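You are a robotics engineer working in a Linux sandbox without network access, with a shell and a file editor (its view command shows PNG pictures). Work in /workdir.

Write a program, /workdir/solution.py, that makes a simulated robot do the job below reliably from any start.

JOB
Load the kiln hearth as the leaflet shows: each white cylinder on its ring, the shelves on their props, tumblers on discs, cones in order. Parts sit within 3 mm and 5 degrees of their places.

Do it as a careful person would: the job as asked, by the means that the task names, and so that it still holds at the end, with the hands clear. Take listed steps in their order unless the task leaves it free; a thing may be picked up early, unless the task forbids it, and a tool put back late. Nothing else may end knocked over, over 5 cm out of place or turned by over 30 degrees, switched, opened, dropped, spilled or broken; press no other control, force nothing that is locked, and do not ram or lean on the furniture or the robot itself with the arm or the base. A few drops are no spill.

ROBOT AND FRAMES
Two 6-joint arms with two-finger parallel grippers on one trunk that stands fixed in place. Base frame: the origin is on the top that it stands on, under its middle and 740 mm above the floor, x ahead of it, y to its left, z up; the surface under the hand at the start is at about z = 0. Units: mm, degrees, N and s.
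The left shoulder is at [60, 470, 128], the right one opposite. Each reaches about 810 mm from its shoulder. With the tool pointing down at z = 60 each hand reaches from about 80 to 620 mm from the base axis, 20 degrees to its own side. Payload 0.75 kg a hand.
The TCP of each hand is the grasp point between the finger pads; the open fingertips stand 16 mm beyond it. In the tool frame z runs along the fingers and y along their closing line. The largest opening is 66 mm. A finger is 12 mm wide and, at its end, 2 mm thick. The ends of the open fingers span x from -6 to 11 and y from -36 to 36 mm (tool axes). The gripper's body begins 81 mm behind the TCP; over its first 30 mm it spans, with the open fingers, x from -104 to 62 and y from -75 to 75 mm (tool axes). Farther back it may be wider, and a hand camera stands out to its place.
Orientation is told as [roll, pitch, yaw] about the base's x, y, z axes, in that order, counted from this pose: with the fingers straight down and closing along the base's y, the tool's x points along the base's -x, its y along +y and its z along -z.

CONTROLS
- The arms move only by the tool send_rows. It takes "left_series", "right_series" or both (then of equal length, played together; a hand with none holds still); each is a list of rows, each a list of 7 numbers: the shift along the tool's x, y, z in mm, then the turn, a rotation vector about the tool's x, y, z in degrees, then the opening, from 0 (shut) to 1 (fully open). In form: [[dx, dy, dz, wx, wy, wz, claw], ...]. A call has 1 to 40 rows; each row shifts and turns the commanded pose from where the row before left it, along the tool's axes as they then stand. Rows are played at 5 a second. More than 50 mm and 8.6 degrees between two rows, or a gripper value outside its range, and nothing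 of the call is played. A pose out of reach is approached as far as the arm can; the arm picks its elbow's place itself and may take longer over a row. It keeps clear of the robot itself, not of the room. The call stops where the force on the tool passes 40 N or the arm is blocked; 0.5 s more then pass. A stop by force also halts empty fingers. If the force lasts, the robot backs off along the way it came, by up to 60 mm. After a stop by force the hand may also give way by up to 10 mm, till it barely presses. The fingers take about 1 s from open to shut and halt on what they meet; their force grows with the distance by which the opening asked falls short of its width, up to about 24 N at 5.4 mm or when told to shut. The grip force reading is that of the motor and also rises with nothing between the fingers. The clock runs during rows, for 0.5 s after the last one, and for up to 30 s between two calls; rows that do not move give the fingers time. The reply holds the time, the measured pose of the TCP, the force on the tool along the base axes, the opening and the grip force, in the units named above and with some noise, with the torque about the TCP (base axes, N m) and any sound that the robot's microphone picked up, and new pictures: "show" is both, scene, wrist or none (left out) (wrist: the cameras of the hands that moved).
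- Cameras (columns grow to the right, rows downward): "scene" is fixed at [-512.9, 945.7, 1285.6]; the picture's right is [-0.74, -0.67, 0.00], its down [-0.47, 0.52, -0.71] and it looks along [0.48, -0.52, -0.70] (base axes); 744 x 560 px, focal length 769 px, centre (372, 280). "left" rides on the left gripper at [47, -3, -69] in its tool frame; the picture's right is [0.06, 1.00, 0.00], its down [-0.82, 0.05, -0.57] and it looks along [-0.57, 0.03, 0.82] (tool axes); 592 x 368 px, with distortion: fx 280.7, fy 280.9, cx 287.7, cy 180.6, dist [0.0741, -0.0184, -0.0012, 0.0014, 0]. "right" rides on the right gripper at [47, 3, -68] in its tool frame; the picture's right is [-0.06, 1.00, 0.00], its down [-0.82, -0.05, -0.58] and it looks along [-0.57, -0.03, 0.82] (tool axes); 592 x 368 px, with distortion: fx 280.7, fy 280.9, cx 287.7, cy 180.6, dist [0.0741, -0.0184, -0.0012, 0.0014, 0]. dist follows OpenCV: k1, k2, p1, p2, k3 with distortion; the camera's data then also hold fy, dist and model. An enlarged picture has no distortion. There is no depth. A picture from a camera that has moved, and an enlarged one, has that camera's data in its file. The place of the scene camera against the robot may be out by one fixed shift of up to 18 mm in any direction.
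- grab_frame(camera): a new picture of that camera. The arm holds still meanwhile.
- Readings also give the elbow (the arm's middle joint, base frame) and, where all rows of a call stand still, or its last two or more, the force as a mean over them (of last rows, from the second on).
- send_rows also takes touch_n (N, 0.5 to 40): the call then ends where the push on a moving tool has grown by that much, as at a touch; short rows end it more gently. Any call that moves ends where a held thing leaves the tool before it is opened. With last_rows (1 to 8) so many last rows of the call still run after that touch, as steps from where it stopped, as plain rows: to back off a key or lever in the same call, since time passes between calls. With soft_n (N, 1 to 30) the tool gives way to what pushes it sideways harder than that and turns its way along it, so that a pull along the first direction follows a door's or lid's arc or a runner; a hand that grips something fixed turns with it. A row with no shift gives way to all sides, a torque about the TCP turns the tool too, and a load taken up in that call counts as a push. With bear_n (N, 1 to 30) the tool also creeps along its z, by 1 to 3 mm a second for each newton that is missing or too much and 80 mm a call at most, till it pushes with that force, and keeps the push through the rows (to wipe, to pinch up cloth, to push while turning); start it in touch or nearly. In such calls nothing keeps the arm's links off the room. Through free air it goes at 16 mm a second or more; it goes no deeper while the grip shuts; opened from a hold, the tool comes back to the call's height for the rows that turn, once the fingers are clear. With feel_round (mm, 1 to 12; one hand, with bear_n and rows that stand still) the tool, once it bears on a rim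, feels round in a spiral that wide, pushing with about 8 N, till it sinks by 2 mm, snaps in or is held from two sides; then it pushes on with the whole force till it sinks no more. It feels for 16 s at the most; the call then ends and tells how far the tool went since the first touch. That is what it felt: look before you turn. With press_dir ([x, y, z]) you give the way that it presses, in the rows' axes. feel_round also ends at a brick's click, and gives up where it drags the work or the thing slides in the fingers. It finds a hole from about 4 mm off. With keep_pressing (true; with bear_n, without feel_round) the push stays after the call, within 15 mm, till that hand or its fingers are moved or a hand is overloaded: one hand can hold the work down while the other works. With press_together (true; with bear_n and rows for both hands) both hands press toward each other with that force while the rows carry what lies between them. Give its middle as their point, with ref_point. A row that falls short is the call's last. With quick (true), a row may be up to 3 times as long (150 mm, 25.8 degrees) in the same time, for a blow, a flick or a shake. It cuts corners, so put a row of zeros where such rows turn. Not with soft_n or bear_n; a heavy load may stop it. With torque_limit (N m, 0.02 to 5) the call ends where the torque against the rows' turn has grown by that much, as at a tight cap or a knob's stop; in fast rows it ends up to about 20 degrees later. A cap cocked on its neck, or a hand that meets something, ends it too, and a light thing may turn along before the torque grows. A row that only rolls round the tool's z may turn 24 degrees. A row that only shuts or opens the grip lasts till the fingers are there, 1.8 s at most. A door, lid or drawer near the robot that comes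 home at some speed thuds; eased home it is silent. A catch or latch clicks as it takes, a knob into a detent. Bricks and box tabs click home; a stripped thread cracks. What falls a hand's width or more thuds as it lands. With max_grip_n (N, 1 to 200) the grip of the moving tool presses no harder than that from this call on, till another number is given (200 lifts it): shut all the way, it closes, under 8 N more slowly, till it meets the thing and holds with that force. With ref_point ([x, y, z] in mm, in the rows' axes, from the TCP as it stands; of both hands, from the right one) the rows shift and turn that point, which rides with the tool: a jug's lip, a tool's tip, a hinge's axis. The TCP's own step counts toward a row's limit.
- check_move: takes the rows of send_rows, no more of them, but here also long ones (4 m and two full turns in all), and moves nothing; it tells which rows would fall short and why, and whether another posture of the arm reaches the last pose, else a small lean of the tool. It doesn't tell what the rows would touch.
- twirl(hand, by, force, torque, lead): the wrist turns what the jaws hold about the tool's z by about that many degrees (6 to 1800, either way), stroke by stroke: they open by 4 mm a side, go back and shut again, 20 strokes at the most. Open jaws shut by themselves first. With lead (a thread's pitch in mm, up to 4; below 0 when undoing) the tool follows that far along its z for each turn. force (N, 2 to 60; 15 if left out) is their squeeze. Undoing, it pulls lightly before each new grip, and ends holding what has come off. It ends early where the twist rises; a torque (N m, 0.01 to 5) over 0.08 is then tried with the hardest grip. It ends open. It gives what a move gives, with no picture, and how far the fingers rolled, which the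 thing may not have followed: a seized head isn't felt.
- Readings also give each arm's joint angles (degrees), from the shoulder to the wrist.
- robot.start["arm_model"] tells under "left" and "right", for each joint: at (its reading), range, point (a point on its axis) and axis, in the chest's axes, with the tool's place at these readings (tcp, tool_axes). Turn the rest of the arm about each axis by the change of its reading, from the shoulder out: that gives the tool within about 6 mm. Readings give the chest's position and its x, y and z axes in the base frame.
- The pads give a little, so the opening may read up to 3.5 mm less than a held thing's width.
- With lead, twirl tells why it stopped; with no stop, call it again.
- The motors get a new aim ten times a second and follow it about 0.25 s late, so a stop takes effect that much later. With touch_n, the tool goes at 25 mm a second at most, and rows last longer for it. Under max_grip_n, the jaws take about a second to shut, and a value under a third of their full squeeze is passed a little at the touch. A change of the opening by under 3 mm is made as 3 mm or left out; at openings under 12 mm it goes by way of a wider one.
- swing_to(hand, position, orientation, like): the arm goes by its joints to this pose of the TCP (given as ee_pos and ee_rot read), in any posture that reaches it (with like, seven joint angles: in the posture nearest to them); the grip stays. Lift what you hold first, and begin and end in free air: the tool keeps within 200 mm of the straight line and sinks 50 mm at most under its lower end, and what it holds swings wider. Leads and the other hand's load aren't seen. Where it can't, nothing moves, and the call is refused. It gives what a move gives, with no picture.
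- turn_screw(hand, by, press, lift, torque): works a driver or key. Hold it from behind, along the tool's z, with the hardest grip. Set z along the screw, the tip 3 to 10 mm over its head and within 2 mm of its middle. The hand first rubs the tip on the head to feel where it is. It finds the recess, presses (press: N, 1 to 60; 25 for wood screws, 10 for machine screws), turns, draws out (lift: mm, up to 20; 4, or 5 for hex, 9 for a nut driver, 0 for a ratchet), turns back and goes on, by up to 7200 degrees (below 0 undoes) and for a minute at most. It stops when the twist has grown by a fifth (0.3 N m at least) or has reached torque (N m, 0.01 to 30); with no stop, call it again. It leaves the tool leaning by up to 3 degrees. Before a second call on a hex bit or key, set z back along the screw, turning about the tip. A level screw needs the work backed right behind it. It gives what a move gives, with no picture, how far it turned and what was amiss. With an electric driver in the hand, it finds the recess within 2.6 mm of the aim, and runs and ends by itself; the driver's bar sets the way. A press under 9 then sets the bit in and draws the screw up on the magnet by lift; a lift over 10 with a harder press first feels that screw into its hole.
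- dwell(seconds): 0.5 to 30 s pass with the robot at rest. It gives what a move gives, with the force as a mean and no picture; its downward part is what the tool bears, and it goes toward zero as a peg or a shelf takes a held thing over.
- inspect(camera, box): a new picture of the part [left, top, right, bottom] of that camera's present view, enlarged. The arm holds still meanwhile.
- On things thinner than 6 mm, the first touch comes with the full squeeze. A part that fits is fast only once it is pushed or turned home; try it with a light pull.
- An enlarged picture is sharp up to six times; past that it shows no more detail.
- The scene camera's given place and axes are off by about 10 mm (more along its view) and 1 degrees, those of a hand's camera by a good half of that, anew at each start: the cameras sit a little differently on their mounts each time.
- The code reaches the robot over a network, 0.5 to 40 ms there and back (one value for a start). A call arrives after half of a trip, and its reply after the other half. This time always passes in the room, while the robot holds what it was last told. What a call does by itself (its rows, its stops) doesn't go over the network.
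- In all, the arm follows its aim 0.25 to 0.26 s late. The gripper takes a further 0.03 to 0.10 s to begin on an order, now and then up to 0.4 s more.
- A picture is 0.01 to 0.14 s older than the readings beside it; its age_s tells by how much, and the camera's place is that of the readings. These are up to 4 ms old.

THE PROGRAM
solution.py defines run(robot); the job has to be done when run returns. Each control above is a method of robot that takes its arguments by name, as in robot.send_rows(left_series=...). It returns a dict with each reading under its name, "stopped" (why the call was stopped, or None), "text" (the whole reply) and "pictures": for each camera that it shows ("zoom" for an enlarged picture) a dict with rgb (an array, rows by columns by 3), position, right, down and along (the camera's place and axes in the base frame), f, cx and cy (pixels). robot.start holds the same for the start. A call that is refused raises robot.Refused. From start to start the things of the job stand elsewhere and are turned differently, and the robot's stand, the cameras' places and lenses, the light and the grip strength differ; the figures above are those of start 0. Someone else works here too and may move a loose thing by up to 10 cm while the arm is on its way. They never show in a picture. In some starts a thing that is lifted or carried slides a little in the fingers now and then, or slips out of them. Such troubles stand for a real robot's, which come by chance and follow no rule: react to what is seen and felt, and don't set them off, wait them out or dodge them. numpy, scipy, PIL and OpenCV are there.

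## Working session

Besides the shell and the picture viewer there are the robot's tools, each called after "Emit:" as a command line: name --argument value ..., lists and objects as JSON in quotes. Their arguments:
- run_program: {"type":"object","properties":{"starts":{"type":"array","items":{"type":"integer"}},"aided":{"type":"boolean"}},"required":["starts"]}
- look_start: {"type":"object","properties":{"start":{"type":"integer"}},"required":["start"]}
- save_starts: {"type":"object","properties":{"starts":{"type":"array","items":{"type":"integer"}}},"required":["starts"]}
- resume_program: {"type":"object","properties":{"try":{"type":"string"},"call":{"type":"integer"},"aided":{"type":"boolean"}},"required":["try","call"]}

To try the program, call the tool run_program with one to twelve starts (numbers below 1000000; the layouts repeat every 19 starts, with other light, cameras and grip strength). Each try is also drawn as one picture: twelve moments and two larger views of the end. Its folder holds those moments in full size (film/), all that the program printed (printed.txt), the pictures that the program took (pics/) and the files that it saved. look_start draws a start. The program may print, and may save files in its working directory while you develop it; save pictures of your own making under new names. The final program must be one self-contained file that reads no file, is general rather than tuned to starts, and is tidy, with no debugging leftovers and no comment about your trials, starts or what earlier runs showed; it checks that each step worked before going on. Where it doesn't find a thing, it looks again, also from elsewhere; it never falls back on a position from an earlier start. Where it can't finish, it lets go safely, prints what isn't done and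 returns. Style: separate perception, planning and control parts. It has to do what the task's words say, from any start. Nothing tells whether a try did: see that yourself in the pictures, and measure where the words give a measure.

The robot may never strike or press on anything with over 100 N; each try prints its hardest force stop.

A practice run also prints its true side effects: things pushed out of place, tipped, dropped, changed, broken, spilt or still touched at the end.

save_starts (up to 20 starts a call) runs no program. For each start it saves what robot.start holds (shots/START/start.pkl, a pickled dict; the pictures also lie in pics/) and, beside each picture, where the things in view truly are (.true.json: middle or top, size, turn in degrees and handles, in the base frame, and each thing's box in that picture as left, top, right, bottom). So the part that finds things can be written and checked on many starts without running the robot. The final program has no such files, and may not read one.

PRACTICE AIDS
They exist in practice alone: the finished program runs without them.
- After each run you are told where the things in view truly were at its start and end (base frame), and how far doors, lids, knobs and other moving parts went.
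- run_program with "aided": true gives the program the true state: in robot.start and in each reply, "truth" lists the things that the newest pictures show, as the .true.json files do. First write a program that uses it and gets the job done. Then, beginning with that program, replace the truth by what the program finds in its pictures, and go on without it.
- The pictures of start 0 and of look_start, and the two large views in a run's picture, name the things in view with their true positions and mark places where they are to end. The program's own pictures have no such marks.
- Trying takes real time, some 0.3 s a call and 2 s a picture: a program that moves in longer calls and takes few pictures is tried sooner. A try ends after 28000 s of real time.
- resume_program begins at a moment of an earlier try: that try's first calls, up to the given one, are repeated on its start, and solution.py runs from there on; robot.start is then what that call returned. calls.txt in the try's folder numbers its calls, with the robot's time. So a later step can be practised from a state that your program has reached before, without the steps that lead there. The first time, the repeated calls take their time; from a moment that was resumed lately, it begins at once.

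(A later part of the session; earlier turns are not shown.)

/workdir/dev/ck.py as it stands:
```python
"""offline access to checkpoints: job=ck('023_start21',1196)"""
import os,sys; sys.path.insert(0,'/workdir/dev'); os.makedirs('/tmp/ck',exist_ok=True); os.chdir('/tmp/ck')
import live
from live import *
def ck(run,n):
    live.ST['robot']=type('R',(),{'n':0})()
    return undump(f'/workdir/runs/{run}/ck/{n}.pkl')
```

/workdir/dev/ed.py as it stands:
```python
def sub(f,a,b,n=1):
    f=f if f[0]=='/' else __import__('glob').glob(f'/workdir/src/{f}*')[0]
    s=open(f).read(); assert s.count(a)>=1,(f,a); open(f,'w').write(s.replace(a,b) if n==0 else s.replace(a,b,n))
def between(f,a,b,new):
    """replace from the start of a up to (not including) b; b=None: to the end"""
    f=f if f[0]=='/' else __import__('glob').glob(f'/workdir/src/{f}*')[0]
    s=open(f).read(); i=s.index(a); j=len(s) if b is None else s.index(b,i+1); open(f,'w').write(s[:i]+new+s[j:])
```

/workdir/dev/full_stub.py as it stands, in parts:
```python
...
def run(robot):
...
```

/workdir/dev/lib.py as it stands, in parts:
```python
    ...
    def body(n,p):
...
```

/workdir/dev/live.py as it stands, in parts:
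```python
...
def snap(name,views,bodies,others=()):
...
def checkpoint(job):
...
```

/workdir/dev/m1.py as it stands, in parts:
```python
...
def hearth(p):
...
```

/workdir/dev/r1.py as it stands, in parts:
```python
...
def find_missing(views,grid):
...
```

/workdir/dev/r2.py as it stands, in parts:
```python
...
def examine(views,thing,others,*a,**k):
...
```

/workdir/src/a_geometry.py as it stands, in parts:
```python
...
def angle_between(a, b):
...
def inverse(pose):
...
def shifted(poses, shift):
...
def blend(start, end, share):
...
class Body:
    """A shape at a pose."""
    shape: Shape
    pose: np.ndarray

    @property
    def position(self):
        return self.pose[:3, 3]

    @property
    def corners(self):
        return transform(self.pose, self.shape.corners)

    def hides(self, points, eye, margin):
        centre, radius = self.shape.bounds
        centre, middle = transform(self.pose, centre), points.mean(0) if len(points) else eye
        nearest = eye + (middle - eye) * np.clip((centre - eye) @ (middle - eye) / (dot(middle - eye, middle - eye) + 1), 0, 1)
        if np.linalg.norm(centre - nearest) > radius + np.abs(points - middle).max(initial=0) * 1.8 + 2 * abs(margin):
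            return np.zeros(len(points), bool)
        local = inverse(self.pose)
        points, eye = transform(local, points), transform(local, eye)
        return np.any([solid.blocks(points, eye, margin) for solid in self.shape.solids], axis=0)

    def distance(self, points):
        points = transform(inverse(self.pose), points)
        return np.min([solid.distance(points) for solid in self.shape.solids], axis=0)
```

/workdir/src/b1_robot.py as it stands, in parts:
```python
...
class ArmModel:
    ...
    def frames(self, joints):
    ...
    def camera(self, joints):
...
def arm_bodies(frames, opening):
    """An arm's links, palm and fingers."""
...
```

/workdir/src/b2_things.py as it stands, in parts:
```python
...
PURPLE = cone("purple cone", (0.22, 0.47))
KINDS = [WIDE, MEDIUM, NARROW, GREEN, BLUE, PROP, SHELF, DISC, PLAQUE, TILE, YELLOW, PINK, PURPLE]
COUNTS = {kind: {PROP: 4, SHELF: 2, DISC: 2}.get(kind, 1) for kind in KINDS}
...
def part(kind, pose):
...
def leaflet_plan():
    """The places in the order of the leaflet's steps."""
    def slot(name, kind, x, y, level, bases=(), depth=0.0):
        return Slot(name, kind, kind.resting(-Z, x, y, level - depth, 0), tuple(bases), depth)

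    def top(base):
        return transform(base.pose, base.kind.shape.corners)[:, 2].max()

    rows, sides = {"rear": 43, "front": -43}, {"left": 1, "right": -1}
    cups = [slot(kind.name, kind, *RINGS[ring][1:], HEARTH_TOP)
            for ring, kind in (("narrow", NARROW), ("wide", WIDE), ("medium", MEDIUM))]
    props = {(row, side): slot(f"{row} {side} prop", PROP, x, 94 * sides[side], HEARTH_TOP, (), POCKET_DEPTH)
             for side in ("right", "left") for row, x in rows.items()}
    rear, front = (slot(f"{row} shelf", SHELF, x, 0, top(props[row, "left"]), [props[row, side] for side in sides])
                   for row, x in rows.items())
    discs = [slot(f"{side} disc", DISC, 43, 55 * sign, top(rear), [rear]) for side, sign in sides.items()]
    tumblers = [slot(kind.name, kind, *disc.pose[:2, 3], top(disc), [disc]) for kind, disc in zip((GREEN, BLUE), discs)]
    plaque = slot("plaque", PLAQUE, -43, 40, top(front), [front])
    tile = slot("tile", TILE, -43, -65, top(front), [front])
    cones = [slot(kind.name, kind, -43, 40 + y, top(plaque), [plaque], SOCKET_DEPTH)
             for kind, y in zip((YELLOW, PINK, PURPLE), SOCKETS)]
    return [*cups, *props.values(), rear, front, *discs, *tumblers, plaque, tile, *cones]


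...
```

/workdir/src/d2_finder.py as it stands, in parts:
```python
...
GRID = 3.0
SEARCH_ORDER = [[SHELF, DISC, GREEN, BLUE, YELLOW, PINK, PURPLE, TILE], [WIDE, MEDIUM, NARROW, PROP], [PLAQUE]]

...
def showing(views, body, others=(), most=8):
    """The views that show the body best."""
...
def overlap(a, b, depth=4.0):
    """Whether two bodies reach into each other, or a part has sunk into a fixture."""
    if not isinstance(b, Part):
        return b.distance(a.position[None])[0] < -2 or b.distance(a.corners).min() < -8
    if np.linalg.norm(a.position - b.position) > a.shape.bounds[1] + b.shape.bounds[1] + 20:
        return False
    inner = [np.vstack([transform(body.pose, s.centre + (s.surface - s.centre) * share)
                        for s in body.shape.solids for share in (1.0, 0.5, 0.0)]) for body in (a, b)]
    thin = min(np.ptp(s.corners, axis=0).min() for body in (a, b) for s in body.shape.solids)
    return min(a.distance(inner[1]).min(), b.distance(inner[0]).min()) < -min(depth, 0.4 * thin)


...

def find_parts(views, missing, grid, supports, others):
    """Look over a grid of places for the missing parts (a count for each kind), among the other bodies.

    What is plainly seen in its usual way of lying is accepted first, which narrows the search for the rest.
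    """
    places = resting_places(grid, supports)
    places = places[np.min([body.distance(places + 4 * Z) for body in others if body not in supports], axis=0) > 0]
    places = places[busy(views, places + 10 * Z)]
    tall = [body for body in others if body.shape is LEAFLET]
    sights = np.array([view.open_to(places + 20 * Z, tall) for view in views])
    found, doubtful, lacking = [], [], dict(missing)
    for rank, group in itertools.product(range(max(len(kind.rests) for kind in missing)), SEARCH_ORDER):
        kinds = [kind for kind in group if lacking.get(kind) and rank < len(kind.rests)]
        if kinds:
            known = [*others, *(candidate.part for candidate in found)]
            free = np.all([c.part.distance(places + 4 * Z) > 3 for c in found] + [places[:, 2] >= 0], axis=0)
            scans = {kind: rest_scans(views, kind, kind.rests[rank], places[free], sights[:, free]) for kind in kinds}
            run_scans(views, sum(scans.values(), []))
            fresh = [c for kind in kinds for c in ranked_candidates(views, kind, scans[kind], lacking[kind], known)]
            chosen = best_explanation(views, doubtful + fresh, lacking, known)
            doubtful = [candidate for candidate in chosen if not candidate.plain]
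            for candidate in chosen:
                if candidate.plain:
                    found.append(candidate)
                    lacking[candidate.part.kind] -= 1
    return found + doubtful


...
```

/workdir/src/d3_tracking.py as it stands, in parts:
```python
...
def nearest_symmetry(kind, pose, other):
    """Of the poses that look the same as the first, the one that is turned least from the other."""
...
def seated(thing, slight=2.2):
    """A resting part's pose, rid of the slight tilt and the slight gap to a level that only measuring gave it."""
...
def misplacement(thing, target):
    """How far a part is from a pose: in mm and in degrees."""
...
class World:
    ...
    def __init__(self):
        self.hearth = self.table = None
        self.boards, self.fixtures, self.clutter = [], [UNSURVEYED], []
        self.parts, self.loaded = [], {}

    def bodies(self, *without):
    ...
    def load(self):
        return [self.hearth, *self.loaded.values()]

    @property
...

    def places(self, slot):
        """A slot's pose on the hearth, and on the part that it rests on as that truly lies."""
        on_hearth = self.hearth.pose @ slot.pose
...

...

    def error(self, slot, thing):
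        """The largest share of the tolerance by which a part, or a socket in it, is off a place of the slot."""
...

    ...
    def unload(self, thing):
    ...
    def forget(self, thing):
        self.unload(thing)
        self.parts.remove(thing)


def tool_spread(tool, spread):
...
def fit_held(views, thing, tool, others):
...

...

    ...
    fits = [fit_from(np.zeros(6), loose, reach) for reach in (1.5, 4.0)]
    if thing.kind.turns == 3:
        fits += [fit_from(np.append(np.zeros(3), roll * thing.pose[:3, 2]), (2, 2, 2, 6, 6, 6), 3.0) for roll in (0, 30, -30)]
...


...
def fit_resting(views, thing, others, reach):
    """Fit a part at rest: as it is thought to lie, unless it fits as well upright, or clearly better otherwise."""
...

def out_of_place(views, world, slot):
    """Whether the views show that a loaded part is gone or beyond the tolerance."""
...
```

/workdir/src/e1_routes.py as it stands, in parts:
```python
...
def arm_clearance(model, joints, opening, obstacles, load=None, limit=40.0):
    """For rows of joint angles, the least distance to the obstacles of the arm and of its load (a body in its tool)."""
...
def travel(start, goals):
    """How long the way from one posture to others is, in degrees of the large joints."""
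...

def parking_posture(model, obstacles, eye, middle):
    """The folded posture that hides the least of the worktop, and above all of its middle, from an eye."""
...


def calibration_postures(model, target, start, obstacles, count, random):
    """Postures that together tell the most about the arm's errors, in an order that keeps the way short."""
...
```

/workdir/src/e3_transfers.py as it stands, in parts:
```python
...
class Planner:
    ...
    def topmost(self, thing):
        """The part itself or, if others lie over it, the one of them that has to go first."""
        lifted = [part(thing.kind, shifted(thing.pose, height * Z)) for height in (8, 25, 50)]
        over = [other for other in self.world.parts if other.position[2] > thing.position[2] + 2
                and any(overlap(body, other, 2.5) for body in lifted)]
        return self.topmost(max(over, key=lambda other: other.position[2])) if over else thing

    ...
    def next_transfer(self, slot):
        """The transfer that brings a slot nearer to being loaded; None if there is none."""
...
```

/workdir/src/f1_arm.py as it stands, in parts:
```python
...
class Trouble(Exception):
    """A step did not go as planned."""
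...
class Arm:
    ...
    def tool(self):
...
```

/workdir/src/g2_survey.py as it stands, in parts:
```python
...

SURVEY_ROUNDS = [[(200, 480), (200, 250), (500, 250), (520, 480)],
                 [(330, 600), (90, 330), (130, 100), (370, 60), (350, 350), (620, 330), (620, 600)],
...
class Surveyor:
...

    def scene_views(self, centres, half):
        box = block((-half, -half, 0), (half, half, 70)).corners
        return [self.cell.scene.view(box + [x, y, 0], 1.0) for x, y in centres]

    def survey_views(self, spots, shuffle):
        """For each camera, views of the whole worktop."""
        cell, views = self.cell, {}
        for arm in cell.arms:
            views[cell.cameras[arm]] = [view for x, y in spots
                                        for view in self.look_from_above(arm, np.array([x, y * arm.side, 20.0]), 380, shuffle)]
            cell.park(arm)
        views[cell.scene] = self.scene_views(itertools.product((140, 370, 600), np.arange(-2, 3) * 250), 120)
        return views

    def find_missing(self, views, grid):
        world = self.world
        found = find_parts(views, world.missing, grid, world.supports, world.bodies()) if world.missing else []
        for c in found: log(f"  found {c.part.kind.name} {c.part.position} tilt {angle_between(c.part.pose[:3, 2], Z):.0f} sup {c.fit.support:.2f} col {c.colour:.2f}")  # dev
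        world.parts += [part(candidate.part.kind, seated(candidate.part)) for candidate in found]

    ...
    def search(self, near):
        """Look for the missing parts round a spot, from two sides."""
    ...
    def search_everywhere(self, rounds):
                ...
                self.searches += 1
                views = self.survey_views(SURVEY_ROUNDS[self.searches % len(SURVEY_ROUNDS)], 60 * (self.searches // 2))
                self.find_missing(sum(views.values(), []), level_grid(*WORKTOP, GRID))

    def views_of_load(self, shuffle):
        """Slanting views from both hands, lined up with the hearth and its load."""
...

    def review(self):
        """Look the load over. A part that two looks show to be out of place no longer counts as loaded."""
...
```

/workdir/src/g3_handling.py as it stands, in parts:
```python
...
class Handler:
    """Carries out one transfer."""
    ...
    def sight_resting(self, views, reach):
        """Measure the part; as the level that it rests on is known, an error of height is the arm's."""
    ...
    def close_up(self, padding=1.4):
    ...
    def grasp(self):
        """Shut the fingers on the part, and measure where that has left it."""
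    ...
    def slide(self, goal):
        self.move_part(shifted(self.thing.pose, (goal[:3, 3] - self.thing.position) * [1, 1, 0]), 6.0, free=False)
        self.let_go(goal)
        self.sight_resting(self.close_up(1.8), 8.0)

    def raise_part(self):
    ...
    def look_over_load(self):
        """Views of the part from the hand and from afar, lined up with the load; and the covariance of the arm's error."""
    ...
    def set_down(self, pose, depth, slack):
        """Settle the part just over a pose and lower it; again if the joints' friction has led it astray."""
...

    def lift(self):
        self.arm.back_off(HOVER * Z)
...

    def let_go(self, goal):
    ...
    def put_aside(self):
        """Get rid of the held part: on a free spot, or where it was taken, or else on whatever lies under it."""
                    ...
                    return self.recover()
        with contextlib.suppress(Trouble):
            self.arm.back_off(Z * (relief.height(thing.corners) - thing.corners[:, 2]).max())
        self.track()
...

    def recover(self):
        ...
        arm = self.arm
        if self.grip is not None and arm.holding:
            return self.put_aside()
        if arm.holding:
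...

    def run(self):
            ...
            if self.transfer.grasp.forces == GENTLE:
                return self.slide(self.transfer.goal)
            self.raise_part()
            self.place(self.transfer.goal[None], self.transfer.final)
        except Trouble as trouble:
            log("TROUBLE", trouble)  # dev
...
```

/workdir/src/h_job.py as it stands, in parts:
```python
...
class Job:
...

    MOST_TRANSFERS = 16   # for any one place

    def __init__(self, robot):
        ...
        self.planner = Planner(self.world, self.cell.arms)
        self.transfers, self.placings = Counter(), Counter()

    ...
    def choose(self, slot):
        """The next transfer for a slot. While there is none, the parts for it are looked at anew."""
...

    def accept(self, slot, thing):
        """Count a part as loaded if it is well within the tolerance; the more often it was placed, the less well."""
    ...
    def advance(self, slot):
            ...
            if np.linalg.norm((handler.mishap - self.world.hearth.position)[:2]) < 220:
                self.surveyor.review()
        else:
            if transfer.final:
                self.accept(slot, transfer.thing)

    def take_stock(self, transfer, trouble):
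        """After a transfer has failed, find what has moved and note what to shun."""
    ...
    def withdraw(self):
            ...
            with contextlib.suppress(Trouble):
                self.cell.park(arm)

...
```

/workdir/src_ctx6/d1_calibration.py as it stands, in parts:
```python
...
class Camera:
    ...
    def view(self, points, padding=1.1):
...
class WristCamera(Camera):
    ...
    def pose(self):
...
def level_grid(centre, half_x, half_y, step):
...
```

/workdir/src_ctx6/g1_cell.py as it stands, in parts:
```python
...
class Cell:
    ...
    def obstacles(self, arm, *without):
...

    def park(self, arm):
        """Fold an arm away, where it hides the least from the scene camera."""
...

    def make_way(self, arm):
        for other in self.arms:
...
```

View /workdir/pics/m.png

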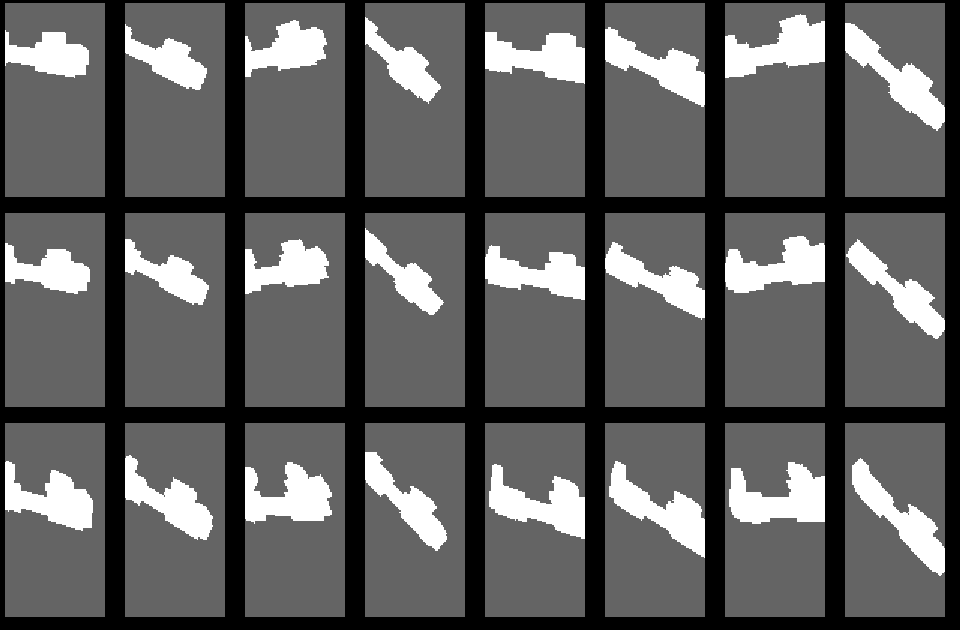

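```bash
cd /workdir; cp -r src src_ctx8; cd dev; grep -n "turns == 3" ../src/*.py | cut -c1-110; python - <<'EOF'
from ed import *
sub('b2','KINDS = [WIDE, MEDIUM, NARROW, GREEN, BLUE, PROP, SHELF, DISC, PLAQUE, TILE, YELLOW, PINK, PURPLE]','CONES = [YELLOW, PINK, PURPLE]\nKINDS = [WIDE, MEDIUM, NARROW, GREEN, BLUE, PROP, SHELF, DISC, PLAQUE, TILE, *CONES]')
sub('b2','zip((YELLOW, PINK, PURPLE), SOCKETS)','zip(CONES, SOCKETS)')
for f in ('d3','e2','e3','g3'): sub(f,'kind.turns == 3','kind in CONES',0)
sub('d2','BLUE, YELLOW, PINK, PURPLE, TILE]','BLUE, *CONES, TILE]')
# overlap: cones stand in the plaque
sub('d2','''        return False
    inner = [''','''        return False
    if {a.kind, b.kind} - {*CONES} == {PLAQUE} and abs(a.position[2] - b.position[2]) > 22:   # a cone in its socket
        return False
    inner = [''')
# hints
sub('d2','''def find_parts(views, missing, grid, supports, others):
    """Look over a grid of places for the missing parts (a count for each kind), among the other bodies.
''','''def find_parts(views, missing, hints, grid, supports, others):
    """Look for the missing parts (a count for each kind) among the other bodies: as hinted, and over a grid of places.
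''')
sub('d2','''    found, doubtful, lacking = [], [], dict(missing)
''','''    found, doubtful, lacking = [], [examine(views, hint, others) for hint in hints], dict(missing)
''')
# world
sub('d3','''        self.parts, self.loaded = [], {}
''','''        self.parts, self.loaded, self.forgotten = [], {}, []
''')
sub('d3','''        return [self.hearth, *self.loaded.values()]
''','''        """The hearth, and the loaded parts whose bases are loaded too."""
        return [self.hearth, *(thing for slot, thing in self.loaded.items() if self.loaded.keys() >= {*slot.bases})]
''')
between('d3','    def places(self, slot):','    def error(self','''    @property
    def hints(self):
        """Where the missing parts were last seen, and where they belong."""
        things = [*self.forgotten[-6:], *(part(slot.kind, self.target(slot)) for slot in PLAN if slot not in self.loaded)]
        return [thing for thing in things if thing.kind in self.missing]

    def riders(self, thing):
        """The loaded parts that stay in a part while it is set right."""
        return [other for other in self.loaded.values() if thing.kind is PLAQUE and other.kind in CONES]

    def places(self, slot):
        """A slot's pose on the hearth, and on the part that it rests on as that truly lies; a socket has only that."""
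        on_hearth = self.hearth.pose @ slot.pose
        if len(slot.bases) != 1 or slot.bases[0] not in self.loaded:
            return on_hearth, on_hearth
        base = slot.bases[0]
        on_base = nearest_symmetry(base.kind, self.loaded[base].pose, on_hearth) @ inverse(base.pose) @ slot.pose
        return on_base if slot.depth else on_hearth, on_base

    def target(self, slot):
        return blend(*self.places(slot), 0.5)

''')
sub('d3','''        self.parts.remove(thing)
''','''        self.parts.remove(thing)
        self.forgotten.append(thing)
''')
between('d3','def out_of_place(',None,'''def measure_loaded(views, world, slot):
    """Measure a loaded part anew, if the views show enough of it; returns its error, which is infinite if it is gone."""
    thing = world.loaded[slot]
    others = world.bodies(thing)
    fit = fit_resting(showing(views, thing, others), thing, others, 6.0)
    log(f"  check {slot.name} {world.error(slot, part(thing.kind, seated(part(thing.kind, fit.shift @ thing.pose)))):.2f} sup {fit.support:.2f}/{fit.expected:.0f}")  # dev
    if fit.expected > 65:
        if fit.support < 0.3:
            return np.inf
        thing.pose = seated(part(thing.kind, fit.shift @ thing.pose))
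    return world.error(slot, thing)
''')
# parking
between('e1','def parking_posture(','def calibration_postures(','''def hidden(model, posture, points, eye):
    """Which of the points an arm in a posture hides from an eye."""
    return np.any([body.hides(points, eye, 5.0) for body in arm_bodies(model.frames(posture), WIDEST)], axis=0)


def parking_posture(model, obstacles, eye, watched):
    """The folded posture that hides the least of some sets of points from an eye."""
    shares = np.array([sum(hidden(model, posture, points, eye).mean() for points in watched) for posture in PARKS])
    risks = np.maximum(40 - arm_clearance(model, PARKS, WIDEST, obstacles), 0)
    return PARKS[(400 * shares + 3 * risks + np.arange(len(PARKS))).argmin()]


''')
between('g1','    def park(self, arm):','    def make_way(','''    def park(self, arm, watched=None):
        """Fold an arm away, if it can be, where it hides the least of the hearth or of some points from the scene camera."""
        middle = WORKTOP[0] if self.world.hearth is None else self.world.hearth.position[:2]
        watched = watched or [level_grid(middle, 130, 170, 25) + height * Z for height in (40, 200)]
        posture = parking_posture(arm.model, self.obstacles(arm), self.scene.pose[:3, 3], watched)
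        for _ in range(2):
            if travel(arm.joints, posture) > 8:
                with contextlib.suppress(Trouble):
                    self.go(arm, posture)

''')
sub('g2','[(200, 480), (200, 250), (500, 250), (520, 480)]','[(200, 480), (200, 250), (350, 340), (500, 250), (520, 480)]')
between('g2','    def scene_views(','    def survey_views(','''    def scene_views(self, centres, half):
        """Views of squares round some centres; of those that a parked arm hides, also with that arm swung aside."""
        cell = self.cell
        squares = [np.vstack([level_grid(centre, half, half, half / 4) + z * Z for z in (0, 70)]) for centre in centres]
        views = [cell.scene.view(square, 1.0) for square in squares]
        for arm in cell.arms:
            unseen = [square[hidden(arm.model, arm.joints, square, cell.scene.pose[:3, 3])] for square in squares]
            again = [square for square, points in zip(squares, unseen) if len(points) > 0.2 * len(square)]
            if again:
                cell.park(arm, [np.vstack(unseen)])
                views += [cell.scene.view(square, 1.0) for square in again]
                cell.park(arm)
        return views

''')
sub('g2','''        found = find_parts(views, world.missing, grid, world.supports, world.bodies()) if world.missing else []
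''','''        found = find_parts(views, world.missing, world.hints, grid, world.supports, world.bodies()) if world.missing else []
''')
sub('g2','''                views = self.survey_views(SURVEY_ROUNDS[self.searches % len(SURVEY_ROUNDS)], 60 * (self.searches // 2))
                self.find_missing(sum(views.values(), []), level_grid(*WORKTOP, GRID))
''','''                spots, shuffle = SURVEY_ROUNDS[self.searches % len(SURVEY_ROUNDS)], 60 * (self.searches // 2)
                self.find_missing(sum(self.survey_views(spots, shuffle).values(), []), level_grid(*WORKTOP, GRID))
''')
between('g2','    def review(self):',None,'''    def review(self, limits):
        """Look the load over. A part that two looks show to be gone or beyond its limit no longer counts as loaded."""
        world, faults = self.world, dict(self.world.loaded)
        for shuffle in (0, 120):
            if faults:
                views = self.views_of_load(shuffle)
                snap("review", views, world.load)  # dev
                errors = {slot: measure_loaded(views, world, slot) for slot in PLAN if slot in faults}
                faults = {slot: error for slot, error in errors.items() if error > limits[slot]}
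        for slot, error in faults.items():
            log("FAULT", slot.name, f"{error:.2f}")  # dev
            (world.unload if error < np.inf else world.forget)(world.loaded[slot])
        if np.inf in faults.values():
            self.search(world.hearth.position)
''')
sub('e3','''        over = [other for other in self.world.parts if other.position[2] > thing.position[2] + 2
                and any(overlap(body, other, 2.5) for body in lifted)]''','''        over = [other for other in self.world.parts if other.position[2] > thing.position[2] + 2
                and other not in self.world.riders(thing) and any(overlap(body, other, 2.5) for body in lifted)]''')
sub('g3','''                self.let_go(goal)
                return self.sight_resting(sum(self.look_over_load()[:2], []) if final else self.close_up(), 5.0)
''','''                return self.release(goal, final)
''')
sub('g3','''    def lift(self):''','''    def straighten(self, goal):
        """Set a part right where it lies, with its riders in it."""
        self.set_down(self.aim(goal, True), 0.0, 0.7)
        self.release(goal, True)

    def release(self, goal, final):
        self.let_go(goal)
        self.sight_resting(sum(self.look_over_load()[:2], []) if final else self.close_up(), 5.0)

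    def lift(self):''')
sub('g3','''        if self.grip is not None and arm.holding:
            return self.put_aside()''','''        if self.grip is not None and arm.holding and not self.world.riders(self.thing):
            return self.put_aside()''')
sub('g3','''                return self.slide(self.transfer.goal)
''','''                return self.slide(self.transfer.goal)
            if self.world.riders(self.thing):
                return self.straighten(self.transfer.goal)
''')
between('h_','    def accept(self','    def take_stock(','''    def limit(self, slot):
        """The share of the tolerance that a part may use: the more often it was placed, the more."""
        return min(0.58 + 0.08 * self.placings[slot], 0.93)

    def review(self):
        """Look the load over; a part that others hold in place is only taken up again if it is beyond the tolerance."""
        free = [slot for slot, thing in self.world.loaded.items() if not slot.depth and self.planner.topmost(thing) is thing]
        self.surveyor.review({slot: self.limit(slot) + 0.06 if slot in free else 1.0 for slot in PLAN})

    def advance(self, slot):
        """Count a part that is seen at a slot as loaded, or else make one transfer towards that."""
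        for thing in self.world.loose:
            if thing.kind is slot.kind and self.world.error(slot, thing) < self.limit(slot):
                self.world.loaded[slot] = thing
                return
        checkpoint(self)  # dev
        self.transfers[slot] += 1
        if self.transfers[slot] > self.MOST_TRANSFERS:
            raise Trouble(f"the {slot.name} could not be brought to its place")
        transfer = self.choose(slot)
        log(f"{slot.name}: {transfer.thing.kind.name} at {transfer.thing.position} by {transfer.arm.hand} tilt {angle_between(transfer.tool[:3, 2], -Z):.0f} skew {transfer.skew} cost {transfer.cost:.1f} final {transfer.final} to {transfer.goal[:3, 3]}")  # dev
        self.world.unload(transfer.thing)
        handler = Handler(self.cell, transfer, slot)
        try:
            handler.run()
            self.placings[slot] += transfer.final
            if transfer.final: log(f"RESULT {slot.name} {3 * self.world.error(slot, transfer.thing):.1f} mm {misplacement(transfer.thing, self.world.target(slot))[1]:.1f} deg")  # dev
        except Trouble as trouble:
            self.take_stock(transfer, trouble)
            if np.linalg.norm((handler.mishap - self.world.hearth.position)[:2]) < 220:
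                self.review()

''')
sub('h_','''                    self.surveyor.review()

    def withdraw''','''                    self.review()

    def withdraw''')
sub('h_','''            with contextlib.suppress(Trouble):
                self.cell.park(arm)''','''            self.cell.park(arm)''')
EOF
sed -n 1,60p ../src/a_geometry.py | head -40; grep -n "def level_grid" -A8 ../src/*.py; cat sum.py
```

```text
../src/d3_tracking.py:118:    if thing.kind.turns == 3:
../src/e2_grasps.py:169:    elif kind.turns == 3:
../src/e3_transfers.py:136:            if kind.turns == 3 and len(downs) > 1:
../src/g3_handling.py:84:        if not arm.holding or not -4.5 < arm.opening - self.width < (4.0 if thing.kin
"""Load the kiln hearth as the leaflet shows.

Sections: geometry, models of the things and of the robot, perception, planning, control, the job.
Lengths are in mm and angles in degrees. A pose is a 4 x 4 matrix; a twist is a shift followed by a
rotation vector, both along the base axes.
"""
import contextlib
import copy
import itertools
from collections import Counter
from dataclasses import dataclass, replace
from functools import cached_property

import cv2
import numpy as np
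from scipy.cluster.hierarchy import fcluster, linkage
from scipy.optimize import least_squares
from scipy.spatial import ConvexHull
from scipy.spatial.transform import Rotation

# ======================================================================================================
# Geometry
# ======================================================================================================

X, Y, Z = np.eye(3)
NEXT, PREVIOUS = np.array([[1, 2, 0], [2, 0, 1]])


def unit(v):
    v = np.asarray(v, float)
    return v / np.maximum(np.sqrt(dot(v, v)), 1e-12)[..., None]


def cross(a, b):
    return a.take(NEXT, -1) * b.take(PREVIOUS, -1) - a.take(PREVIOUS, -1) * b.take(NEXT, -1)


def dot(a, b):
    return np.einsum("...i,...i->...", a, b)

../src/d1_calibration.py:68:def level_grid(centre, half_x, half_y, step):
../src/d1_calibration.py-69-    xs, ys = ((np.arange(-int(half / step), int(half / step) + 1) + round(middle / step)) * step
../src/d1_calibration.py-70-              for middle, half in zip(centre, (half_x, half_y)))
../src/d1_calibration.py-71-    return np.stack(np.meshgrid(xs, ys, [0.0]), -1).reshape(-1, 3)
../src/d1_calibration.py-72-
../src/d1_calibration.py-73-
../src/d1_calibration.py-74-def best_ratings(ratings, offsets, count, apart):
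../src/d1_calibration.py-75-    """Row and column of the best ratings whose offsets lie apart from each other."""
../src/d1_calibration.py-76-    rows, best = ratings.argmax(0), ratings.max(0)
import sys,re,glob
for d in sorted(sum((glob.glob(f'/workdir/runs/{a}*') for a in sys.argv[1:]),[])):
    out=[];n=0
    try: L=open(d+'/log.txt').read().split('\n')
    except: continue
    for l in L:
        m=re.match(r'\[(\d+)\] ?(.*)',l)
        if not m:
            if 'Error' in l or 'lib.Trouble' in l: out.append('!! '+l[:100])
            continue
        n,t=m[1],m[2]
        ab=lambda s:''.join(w[0] for w in s.split()[:-1])+s.split()[-1][:4]
        if q:=re.match(r'(.*?): (.*?) at (\[.*?\]) by (\w+) tilt (\d+) skew (\S+) cost (\S+) final (\w+) to (.*)',t):
            own=q[1].endswith(q[2]); 
            out.append(f'|{n} {ab(q[1])}'+('' if own else f'[{ab(q[2])}]')+f' {q[4][0].upper()}{q[5]}'+(f's{q[6]}' if q[6]!='0' else '')+(f' c{float(q[7]):.0f}' if float(q[7])>12 else '')+('' if q[8]=='True' else ' relay'))
        elif q:=re.match(r'RESULT .*? (\S+) mm (\S+) deg',t): out.append(f'={q[1]}/{q[2]}')
        elif re.match(r'TROUBLE|FAULT|END|NOTE',t): out.append(f'<{n} '+re.sub(r'the |TROUBLE |; the comm.*|stopped in row \d+ \(\w+ hand\): ','',t)[:70]+'>')
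        elif t.startswith('   at goal'): out.append('.')
    s=' '.join(out).replace(' . =','='); print(d.split('/')[-1],s[:int(__import__('os').environ.get('N',1500))],'\n')
```

```bash
cd /workdir/dev; python - <<'EOF'
from ed import *
sub('h_','''        for thing in self.world.loose:
            if thing.kind is slot.kind and self.world.error(slot, thing) < self.limit(slot):
                self.world.loaded[slot] = thing
                return
        checkpoint(self)  # dev
        self.transfers[slot] += 1
        if self.transfers[slot] > self.MOST_TRANSFERS:
            raise Trouble(f"the {slot.name} could not be brought to its place")
''','''        self.steps[slot] += 1
        if self.steps[slot] > self.MOST_STEPS:
            raise Trouble(f"the {slot.name} could not be brought to its place")
        for thing in self.world.loose:
            if thing.kind is slot.kind and self.world.error(slot, thing) < self.limit(slot):
                self.world.loaded[slot] = thing
                return
        checkpoint(self)  # dev
''')
sub('h_','MOST_TRANSFERS = 16','MOST_STEPS = 18')
sub('h_','self.transfers, self.placings','self.steps, self.placings')
sub('g2','''                with contextlib.suppress(Trouble):
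                    cell.park(arm) if posture is None else cell.go(arm, posture)''','''                with contextlib.suppress(Trouble):
                    cell.park(arm) if posture is None else cell.go(arm, posture)''')
EOF
cat > /tmp/t1.py <<'E'
import sys; sys.path.insert(0,'/workdir/dev')
from ck import *
import glob
for run in ('028_start57','028_start62','028_start69','028_start58'):
    n=max(int(f.split('/')[-1][:-4]) for f in glob.glob(f'/workdir/runs/{run}/ck/*.pkl'))
    j=ck(run,n); w=j.world; w.forgotten=[]
    for s in PLAN[15:]:
        if s not in w.loaded:
            t=[t for t in w.parts if t.kind is s.kind][0]; t.pose=w.target(s); w.loaded[s]=t
    print([s.name for s,t in w.loaded.items() if j.planner.topmost(t) is t])
    p=w.loaded[PLAN[13]]; w.unload(p); p.pose=shifted(p.pose,np.array([1,2,0.]))
    t=j.planner.next_transfer(PLAN[13]); print(t.thing.kind.name,t.arm.hand,t.cost,t.final,angle_between(t.tool[:3,2],-Z),t.grasp.contacts, len(w.load), overlap(p,w.loaded[PLAN[16]]))
E
python /tmp/t1.py
```

```text
['green tumbler', 'blue tumbler', 'plaque', 'tile', 'yellow cone', 'pink cone', 'purple cone']
plaque left 2.378335961250257 True 10.006855657210155 [0. 0. 1.] 15 False
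['green tumbler', 'blue tumbler', 'plaque', 'tile', 'yellow cone', 'pink cone', 'purple cone']
plaque left 2.367050195800865 True 9.986089446073054 [0. 0. 1.] 15 False
['green tumbler', 'blue tumbler', 'plaque', 'tile', 'yellow cone', 'pink cone', 'purple cone']
plaque left 2.6884419422999324 True 10.008890887793129 [0. 0. 1.] 15 False
['green tumbler', 'blue tumbler', 'tile', 'plaque', 'yellow cone', 'pink cone', 'purple cone']
plaque right 3.1498774976554555 True 10.0096045622986 [0. 0. 1.] 15 False
```

Emit:
run_program --starts '[60,61,63,64,67]'

```text
start 60: the program ran to its end; ended at 1063 s after 959 calls; force stops 0; side effects: none; picture: runs/029_start60/film.png
truly, at the start (base frame, mm): kiln hearth middle [351.0, -69.0, 23.0], turned -89.0 degrees; shelf prop middle [161.0, 20.0, 38.0], turned -53.0 degrees; shelf prop middle [290.0, 74.0, 40.0], turned -85.0 degrees; shelf prop middle [174.0, 215.0, 38.0], turned 98.0 degrees; shelf prop middle [151.0, 283.0, 38.0], turned -152.0 degrees; narrow porcelain cylinder middle [295.0, -410.0, 39.0], turned -151.0 degrees; medium porcelain cylinder middle [675.0, -423.0, 27.0], turned 66.0 degrees; wide porcelain cylinder middle [246.0, -523.0, 25.0], turned 122.0 degrees; kiln shelf middle [462.0, 225.0, 22.0], turned -90.0 degrees; firing disc middle [111.0, -288.0, 4.0], turned 86.0 degrees; dipped tumbler middle [440.0, -303.0, 35.0], turned 103.0 degrees; kiln shelf middle [372.0, 225.0, 22.0], turned -90.0 degrees; firing disc middle [578.0, -458.0, 4.0], turned 50.0 degrees; dipped tumbler middle [382.0, -362.0, 35.0], turned -90.0 degrees; cone plaque middle [452.0, -238.0, 16.0], turned 179.0 degrees; witness cone middle [393.0, -451.0, 39.0], turned -5.0 degrees
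truly, at the end (base frame, mm): kiln hearth middle [351.0, -69.0, 23.0], turned -89.0 degrees; shelf prop middle [325.0, -163.0, 79.0], turned -90.0 degrees; shelf prop middle [411.0, -162.0, 79.0], turned -90.0 degrees; shelf prop middle [408.0, 26.0, 79.0], turned -90.0 degrees; shelf prop middle [322.0, 25.0, 79.0], turned 90.0 degrees; narrow porcelain cylinder middle [323.0, -30.0, 76.0], turned 109.0 degrees; medium porcelain cylinder middle [323.0, -103.0, 73.0], turned 162.0 degrees; wide porcelain cylinder middle [410.0, -69.0, 70.0], turned 50.0 degrees; kiln shelf middle [410.0, -69.0, 121.0], turned -90.0 degrees; firing disc middle [409.0, -14.0, 130.0], turned -24.0 degrees; dipped tumbler middle [409.0, -14.0, 160.0], turned 76.0 degrees; kiln shelf middle [324.0, -69.0, 121.0], turned -89.0 degrees; firing disc middle [409.0, -124.0, 130.0], turned 89.0 degrees; dipped tumbler middle [409.0, -124.0, 160.0], turned -82.0 degrees; cone plaque middle [323.0, -29.0, 133.0], turned -90.0 degrees; witness cone middle [322.0, 3.0, 161.0], turned 150.0 degrees
loaded 18

start 61: the program ran to its end; ended at 1303 s after 1159 calls; force stops 0; side effects: none; picture: runs/029_start61/film.png
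truly, at the start (base frame, mm): kiln hearth middle [342.0, -73.0, 23.0], turned -101.0 degrees; shelf prop middle [169.0, 213.0, 38.0], turned -56.0 degrees; shelf prop middle [272.0, 114.0, 47.0], turned -179.0 degrees; shelf prop middle [166.0, 364.0, 38.0], turned 23.0 degrees; shelf prop middle [581.0, 296.0, 38.0], turned 32.0 degrees; narrow porcelain cylinder middle [334.0, -538.0, 30.0], turned 108.0 degrees; medium porcelain cylinder middle [393.0, -442.0, 36.0], turned 123.0 degrees; wide porcelain cylinder middle [421.0, -643.0, 24.0], turned -109.0 degrees; kiln shelf middle [462.0, 225.0, 22.0], turned -90.0 degrees; firing disc middle [565.0, -517.0, 4.0], turned -91.0 degrees; dipped tumbler middle [587.0, -384.0, 26.0], turned -134.0 degrees; kiln shelf middle [372.0, 225.0, 22.0], turned -90.0 degrees; firing disc middle [431.0, -269.0, 13.0], turned -13.0 degrees; dipped tumbler middle [382.0, -362.0, 35.0], turned -90.0 degrees; cone plaque middle [184.0, -313.0, 13.0], turned 18.0 degrees; witness cone middle [177.0, -419.0, 30.0], turned 89.0 degrees
truly, at the end (base frame, mm): kiln hearth middle [342.0, -73.0, 23.0], turned -101.0 degrees; shelf prop middle [332.0, 24.0, 79.0], turned 80.0 degrees; shelf prop middle [383.0, -176.0, 79.0], turned -101.0 degrees; shelf prop middle [417.0, 8.0, 79.0], turned -101.0 degrees; shelf prop middle [297.0, -160.0, 79.0], turned -101.0 degrees; narrow porcelain cylinder middle [321.0, -29.0, 76.0], turned 19.0 degrees; medium porcelain cylinder middle [308.0, -101.0, 73.0], turned 165.0 degrees; wide porcelain cylinder middle [399.0, -84.0, 70.0], turned -4.0 degrees; kiln shelf middle [400.0, -84.0, 121.0], turned -101.0 degrees; firing disc middle [390.0, -138.0, 130.0], turned -47.0 degrees; dipped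 tumbler middle [410.0, -29.0, 160.0], turned -99.0 degrees; kiln shelf middle [315.0, -68.0, 121.0], turned 79.0 degrees; firing disc middle [409.0, -30.0, 130.0], turned -15.0 degrees; dipped tumbler middle [391.0, -137.0, 160.0], turned -131.0 degrees; cone plaque middle [322.0, -30.0, 133.0], turned -101.0 degrees; witness cone middle [328.0, 6.0, 161.0], turned 19.0 degrees
loaded 18

start 63: the program ran to its end; ended at 1671 s after 1488 calls; force stops 1, the hardest at 40 N; side effects: none; picture: runs/029_start63/film.png
truly, at the start (base frame, mm): kiln hearth middle [354.0, 44.0, 23.0], turned -87.0 degrees; shelf prop middle [220.0, 424.0, 47.0], turned -172.0 degrees; shelf prop middle [160.0, 278.0, 38.0], turned 140.0 degrees; shelf prop middle [177.0, 163.0, 38.0], turned -87.0 degrees; shelf prop middle [670.0, 405.0, 38.0], turned 99.0 degrees; narrow porcelain cylinder middle [634.0, -299.0, 30.0], turned 93.0 degrees; medium porcelain cylinder middle [290.0, -350.0, 36.0], turned -3.0 degrees; wide porcelain cylinder middle [368.0, -363.0, 33.0], turned -122.0 degrees; kiln shelf middle [462.0, 325.0, 22.0], turned -90.0 degrees; firing disc middle [288.0, -196.0, 13.0], turned -90.0 degrees; dipped tumbler middle [459.0, -318.0, 35.0], turned -92.0 degrees; kiln shelf middle [372.0, 325.0, 22.0], turned -90.0 degrees; firing disc middle [429.0, -150.0, 13.0], turned -43.0 degrees; dipped tumbler middle [382.0, -262.0, 35.0], turned -90.0 degrees; cone plaque middle [500.0, -482.0, 7.0], turned -28.0 degrees; witness cone middle [574.0, -313.0, 30.0], turned 2.0 degrees
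truly, at the end (base frame, mm): kiln hearth middle [354.0, 44.0, 23.0], turned -87.0 degrees; shelf prop middle [417.0, -47.0, 79.0], turned -87.0 degrees; shelf prop middle [332.0, -52.0, 79.0], turned -86.0 degrees; shelf prop middle [406.0, 142.0, 79.0], turned 93.0 degrees; shelf prop middle [321.0, 136.0, 79.0], turned -87.0 degrees; narrow porcelain cylinder middle [323.0, 81.0, 76.0], turned 141.0 degrees; medium porcelain cylinder middle [327.0, 8.0, 73.0], turned 6.0 degrees; wide porcelain cylinder middle [412.0, 48.0, 70.0], turned -179.0 degrees; kiln shelf middle [327.0, 44.0, 121.0], turned -86.0 degrees; firing disc middle [408.0, 102.0, 130.0], turned -102.0 degrees; dipped tumbler middle [408.0, 102.0, 160.0], turned -122.0 degrees; kiln shelf middle [412.0, 48.0, 121.0], turned -87.0 degrees; firing disc middle [414.0, -8.0, 130.0], turned -41.0 degrees; dipped tumbler middle [414.0, -9.0, 160.0], turned -146.0 degrees; cone plaque middle [324.0, 84.0, 133.0], turned -87.0 degrees; witness cone middle [321.0, 115.0, 161.0], turned 153.0 degrees
loaded 18

start 64: the program ran to its end; ended at 1068 s after 954 calls; force stops 0; side effects: none; picture: runs/029_start64/film.png
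truly, at the start (base frame, mm): kiln hearth middle [355.0, -70.0, 23.0], turned -90.0 degrees; shelf prop middle [250.0, 106.0, 47.0], turned -59.0 degrees; shelf prop middle [136.0, 301.0, 38.0], turned -54.0 degrees; shelf prop middle [198.0, 40.0, 38.0], turned -113.0 degrees; shelf prop middle [166.0, 202.0, 38.0], turned 55.0 degrees; narrow porcelain cylinder middle [479.0, -431.0, 39.0], turned -69.0 degrees; medium porcelain cylinder middle [372.0, -298.0, 36.0], turned 89.0 degrees; wide porcelain cylinder middle [451.0, -316.0, 33.0], turned -160.0 degrees; kiln shelf middle [462.0, 225.0, 22.0], turned -90.0 degrees; firing disc middle [305.0, -277.0, 13.0], turned -90.0 degrees; dipped tumbler middle [386.0, -578.0, 26.0], turned -178.0 degrees; kiln shelf middle [372.0, 225.0, 22.0], turned -90.0 degrees; firing disc middle [306.0, -499.0, 12.0], turned -76.0 degrees; dipped tumbler middle [382.0, -362.0, 35.0], turned -90.0 degrees; cone plaque middle [242.0, -287.0, 16.0], turned -90.0 degrees; witness cone middle [101.0, -260.0, 30.0], turned -148.0 degrees
truly, at the end (base frame, mm): kiln hearth middle [355.0, -70.0, 23.0], turned -90.0 degrees; shelf prop middle [327.0, -163.0, 79.0], turned -90.0 degrees; shelf prop middle [413.0, 24.0, 79.0], turned 90.0 degrees; shelf prop middle [414.0, -163.0, 79.0], turned 90.0 degrees; shelf prop middle [327.0, 25.0, 79.0], turned -90.0 degrees; narrow porcelain cylinder middle [327.0, -30.0, 76.0], turned -87.0 degrees; medium porcelain cylinder middle [327.0, -104.0, 73.0], turned 106.0 degrees; wide porcelain cylinder middle [413.0, -69.0, 70.0], turned 168.0 degrees; kiln shelf middle [414.0, -70.0, 121.0], turned -90.0 degrees; firing disc middle [412.0, -126.0, 130.0], turned -155.0 degrees; dipped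 tumbler middle [414.0, -15.0, 160.0], turned -24.0 degrees; kiln shelf middle [328.0, -71.0, 121.0], turned 90.0 degrees; firing disc middle [413.0, -15.0, 130.0], turned 99.0 degrees; dipped tumbler middle [412.0, -125.0, 160.0], turned -27.0 degrees; cone plaque middle [328.0, -30.0, 133.0], turned -90.0 degrees; witness cone middle [326.0, 1.0, 161.0], turned 150.0 degrees
loaded 18

start 67: the program ran to its end; ended at 1390 s after 1216 calls; force stops 0; side effects: none; picture: runs/029_start67/film.png
truly, at the start (base frame, mm): kiln hearth middle [343.0, 90.0, 23.0], turned -92.0 degrees; shelf prop middle [239.0, 598.0, 38.0], turned -9.0 degrees; shelf prop middle [142.0, 357.0, 38.0], turned 80.0 degrees; shelf prop middle [296.0, 253.0, 47.0], turned -86.0 degrees; shelf prop middle [200.0, 126.0, 38.0], turned 173.0 degrees; narrow porcelain cylinder middle [300.0, -294.0, 39.0], turned -6.0 degrees; medium porcelain cylinder middle [174.0, -356.0, 27.0], turned 143.0 degrees; wide porcelain cylinder middle [414.0, -390.0, 24.0], turned -5.0 degrees; kiln shelf middle [462.0, 375.0, 22.0], turned -90.0 degrees; firing disc middle [99.0, -184.0, 4.0], turned 47.0 degrees; dipped tumbler middle [456.0, -211.0, 35.0], turned -26.0 degrees; kiln shelf middle [372.0, 375.0, 22.0], turned -90.0 degrees; firing disc middle [252.0, -385.0, 4.0], turned -86.0 degrees; dipped tumbler middle [382.0, -212.0, 35.0], turned -90.0 degrees; cone plaque middle [242.0, -137.0, 16.0], turned -90.0 degrees; witness cone middle [367.0, -59.0, 27.0], turned -176.0 degrees
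truly, at the end (base frame, mm): kiln hearth middle [343.0, 90.0, 23.0], turned -92.0 degrees; shelf prop middle [319.0, 184.0, 79.0], turned -92.0 degrees; shelf prop middle [404.0, 181.0, 79.0], turned -92.0 degrees; shelf prop middle [399.0, -7.0, 79.0], turned -92.0 degrees; shelf prop middle [312.0, -3.0, 79.0], turned -92.0 degrees; narrow porcelain cylinder middle [316.0, 129.0, 76.0], turned -46.0 degrees; medium porcelain cylinder middle [314.0, 56.0, 73.0], turned -12.0 degrees; wide porcelain cylinder middle [401.0, 88.0, 70.0], turned -93.0 degrees; kiln shelf middle [316.0, 91.0, 121.0], turned -92.0 degrees; firing disc middle [400.0, 34.0, 130.0], turned -25.0 degrees; dipped tumbler middle [402.0, 141.0, 160.0], turned -38.0 degrees; kiln shelf middle [401.0, 88.0, 121.0], turned 88.0 degrees; firing disc middle [403.0, 143.0, 130.0], turned -51.0 degrees; dipped tumbler middle [400.0, 33.0, 160.0], turned -159.0 degrees; cone plaque middle [317.0, 130.0, 133.0], turned -93.0 degrees; witness cone middle [317.0, 162.0, 161.0], turned 147.0 degrees
loaded 18
```

```bash
cd /workdir; N=2200 python dev/sum.py 029
```

```text
029_start60 |124 ncyli R10=0.6/0.0 |162 wcyli R10=0.4/0.0 |201 mcyli R20=0.9/0.0 |246 rrprop R18=1.0/0.2 |288 frprop R30=0.9/0.2 |329 rlprop L20=1.1/0.1 |373 flprop L10=1.0/0.1 |423 rshel L40=0.5/0.2 |463 fshel L20=0.1/0.1 |502 ldisc R20=1.5/0.0 |544 rdisc R10=1.5/0.0 |584 gtumb R30=1.9/0.0 |626 btumb R10=1.2/0.0 |676 plaq R14s-14 c21=1.8/0.1 |717 tile R0=0.4/0.3 |756 ycone R20=0.6/1.0 |799 pcone R20=0.8/0.4 |847 pcone R10=1.0/0.1 <918 FAULT plaque 0.82> |918 plaq R10 =1.0/0.2 <959 END 18 t=1063 cpu=92 mem=428> 

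029_start61 |121 ncyli R10=0.8/0.0 |157 wcyli R51 c26 relay <171 fingers did not close squarely on wide cylinder> |185 wcyli R50 c28 relay <187 wide cylinder is not where it should be> |306 wcyli R10=0.4/0.0 |344 mcyli R0=0.5/0.0 |382 rrprop R20=0.7/0.4 |421 frprop L40 . <476 prop can't be set down as it is held> . |504 frprop R40=0.9/0.1 |547 rlprop L20=1.0/0.2 |592 flprop L10=0.9/0.0 |643 rshel L40=1.0/0.2 |689 fshel L30=1.2/0.2 |727 ldisc R20=0.8/0.0 |766 rdisc R10=0.6/0.0 |815 gtumb R20=0.8/0.0 |858 btumb R10=1.8/0.0 |897 plaq R15=2.5/0.1 |936 plaq R10=1.8/0.0 |968 tile R10=0.7/0.8 |1002 ycone R30 <1011 right arm stopped: a row fell short> |1012 ycone R30 <1020 right arm stopped: a row fell short> |1021 ycone R40=0.7/0.4 |1063 pcone R20=0.4/0.3 |1107 pcone R0=0.8/1.3 <1159 END 18 t=1303 cpu=111 mem=526> 

029_start63 |123 ncyli R30=0.5/0.0 |161 wcyli R30=1.3/0.0 |198 mcyli R10 <204 medium cylinder is not where it should be> |226 mcyli R10=0.5/0.0 |266 rrprop L30=0.9/0.1 |307 frprop L20=0.7/0.0 |358 rlprop L10=1.1/0.2 |397 flprop L30=0.3/0.2 |447 rshel L10=1.5/0.1 |484 fshel L10=0.8/0.3 |520 ldisc R40=1.3/0.0 |562 rdisc R20=1.5/0.0 |597 gtumb R50=1.7/0.0 |636 btumb R30=1.6/0.0 |673 plaq R30=1.2/0.1 |716 tile R40=1.5/0.8 |757 ycone R40=1.1/1.8 |805 pcone R40 . . . <972 right arm stopped: force on tool passed its limit at 40 N (readings ar> <1012 FAULT plaque inf> <1012 FAULT tile 1.08> <1012 FAULT yellow cone inf> |1027 plaq[ycone] L0 relay . |1056 plaq[pcone] L1 c14 relay . |1088 plaq L0=1.4/0.2 |1127 ycone L0 .=0.6/0.0 |1195 pcone L40 c72 relay <1209 pink cone can't be set down as it is held> . |1222 pcone L40 c77 relay . |1250 pcone R10 c37 relay . |1281 pcone R43 c18=0.6/0.3 |1326 pcone R30=0.3/0.5 <1393 FAULT tile 1.07> |1393 tile R20=2.4/0.1 |1433 tile R20=1.8/0.4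 <1488 END 18 t=1671 cpu=126 mem=421> 

029_start64 |124 ncyli R10=0.6/0.0 |162 wcyli R10=0.4/0.0 |208 mcyli R0=0.2/0.0 |250 rrprop R20=0.7/0.2 |291 frprop R30=0.5/0.2 |332 rlprop L20=0.6/0.1 |377 flprop L10=0.7/0.3 |432 rshel L40=1.1/0.2 |483 fshel L20=0.8/0.3 |517 ldisc R10=0.9/0.0 |557 rdisc R10 <567 disc is not where it should be> |595 rdisc R10=1.6/0.0 |638 gtumb R30=1.0/0.0 |677 btumb R10=0.9/0.0 |725 plaq R10=1.9/0.3 |768 tile R0=1.7/0.2 |808 ycone R20=0.8/0.3 |850 pcone R10=1.0/0.2 |898 pcone R20=1.1/0.5 <954 END 18 t=1068 cpu=87 mem=434> 

029_start67 |123 ncyli R40=1.2/0.0 |166 wcyli R30=0.9/0.0 |201 mcyli R20=0.2/0.0 |241 rrprop L20=0.9/0.1 |283 frprop L10=0.9/0.1 |325 rlprop L30=0.2/0.1 |364 flprop L20=0.9/0.2 |415 rshel L10=0.4/0.2 |451 fshel L0=1.3/0.3 |489 ldisc R17 c18 relay . |517 ldisc L20=0.3/0.0 |556 rdisc R30=1.0/0.0 |591 gtumb R50=1.0/0.0 |637 btumb R30=2.3/0.0 |676 btumb L20=1.1/0.0 |717 plaq L20=2.1/0.2 |760 plaq L0=1.8/0.5 |798 tile R20=1.1/0.3 |840 ycone R49 c42 relay . |871 ycone R42 c20=1.1/0.4 |918 pcone R40=0.8/0.8 |961 pcone R40=0.6/0.5 <1031 FAULT plaque 1.21> <1031 FAULT yellow cone 3.19> |1031 plaq[ycone] L15 relay . |1059 plaq L0 =1.4/0.0 |1082 ycone L0 .=1.8/3.0 <1168 FAULT pink cone 1.44> |1168 pcone L0=0.3/0.4 <1216 END 18 t=1390 cpu=111 mem=446> 
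```

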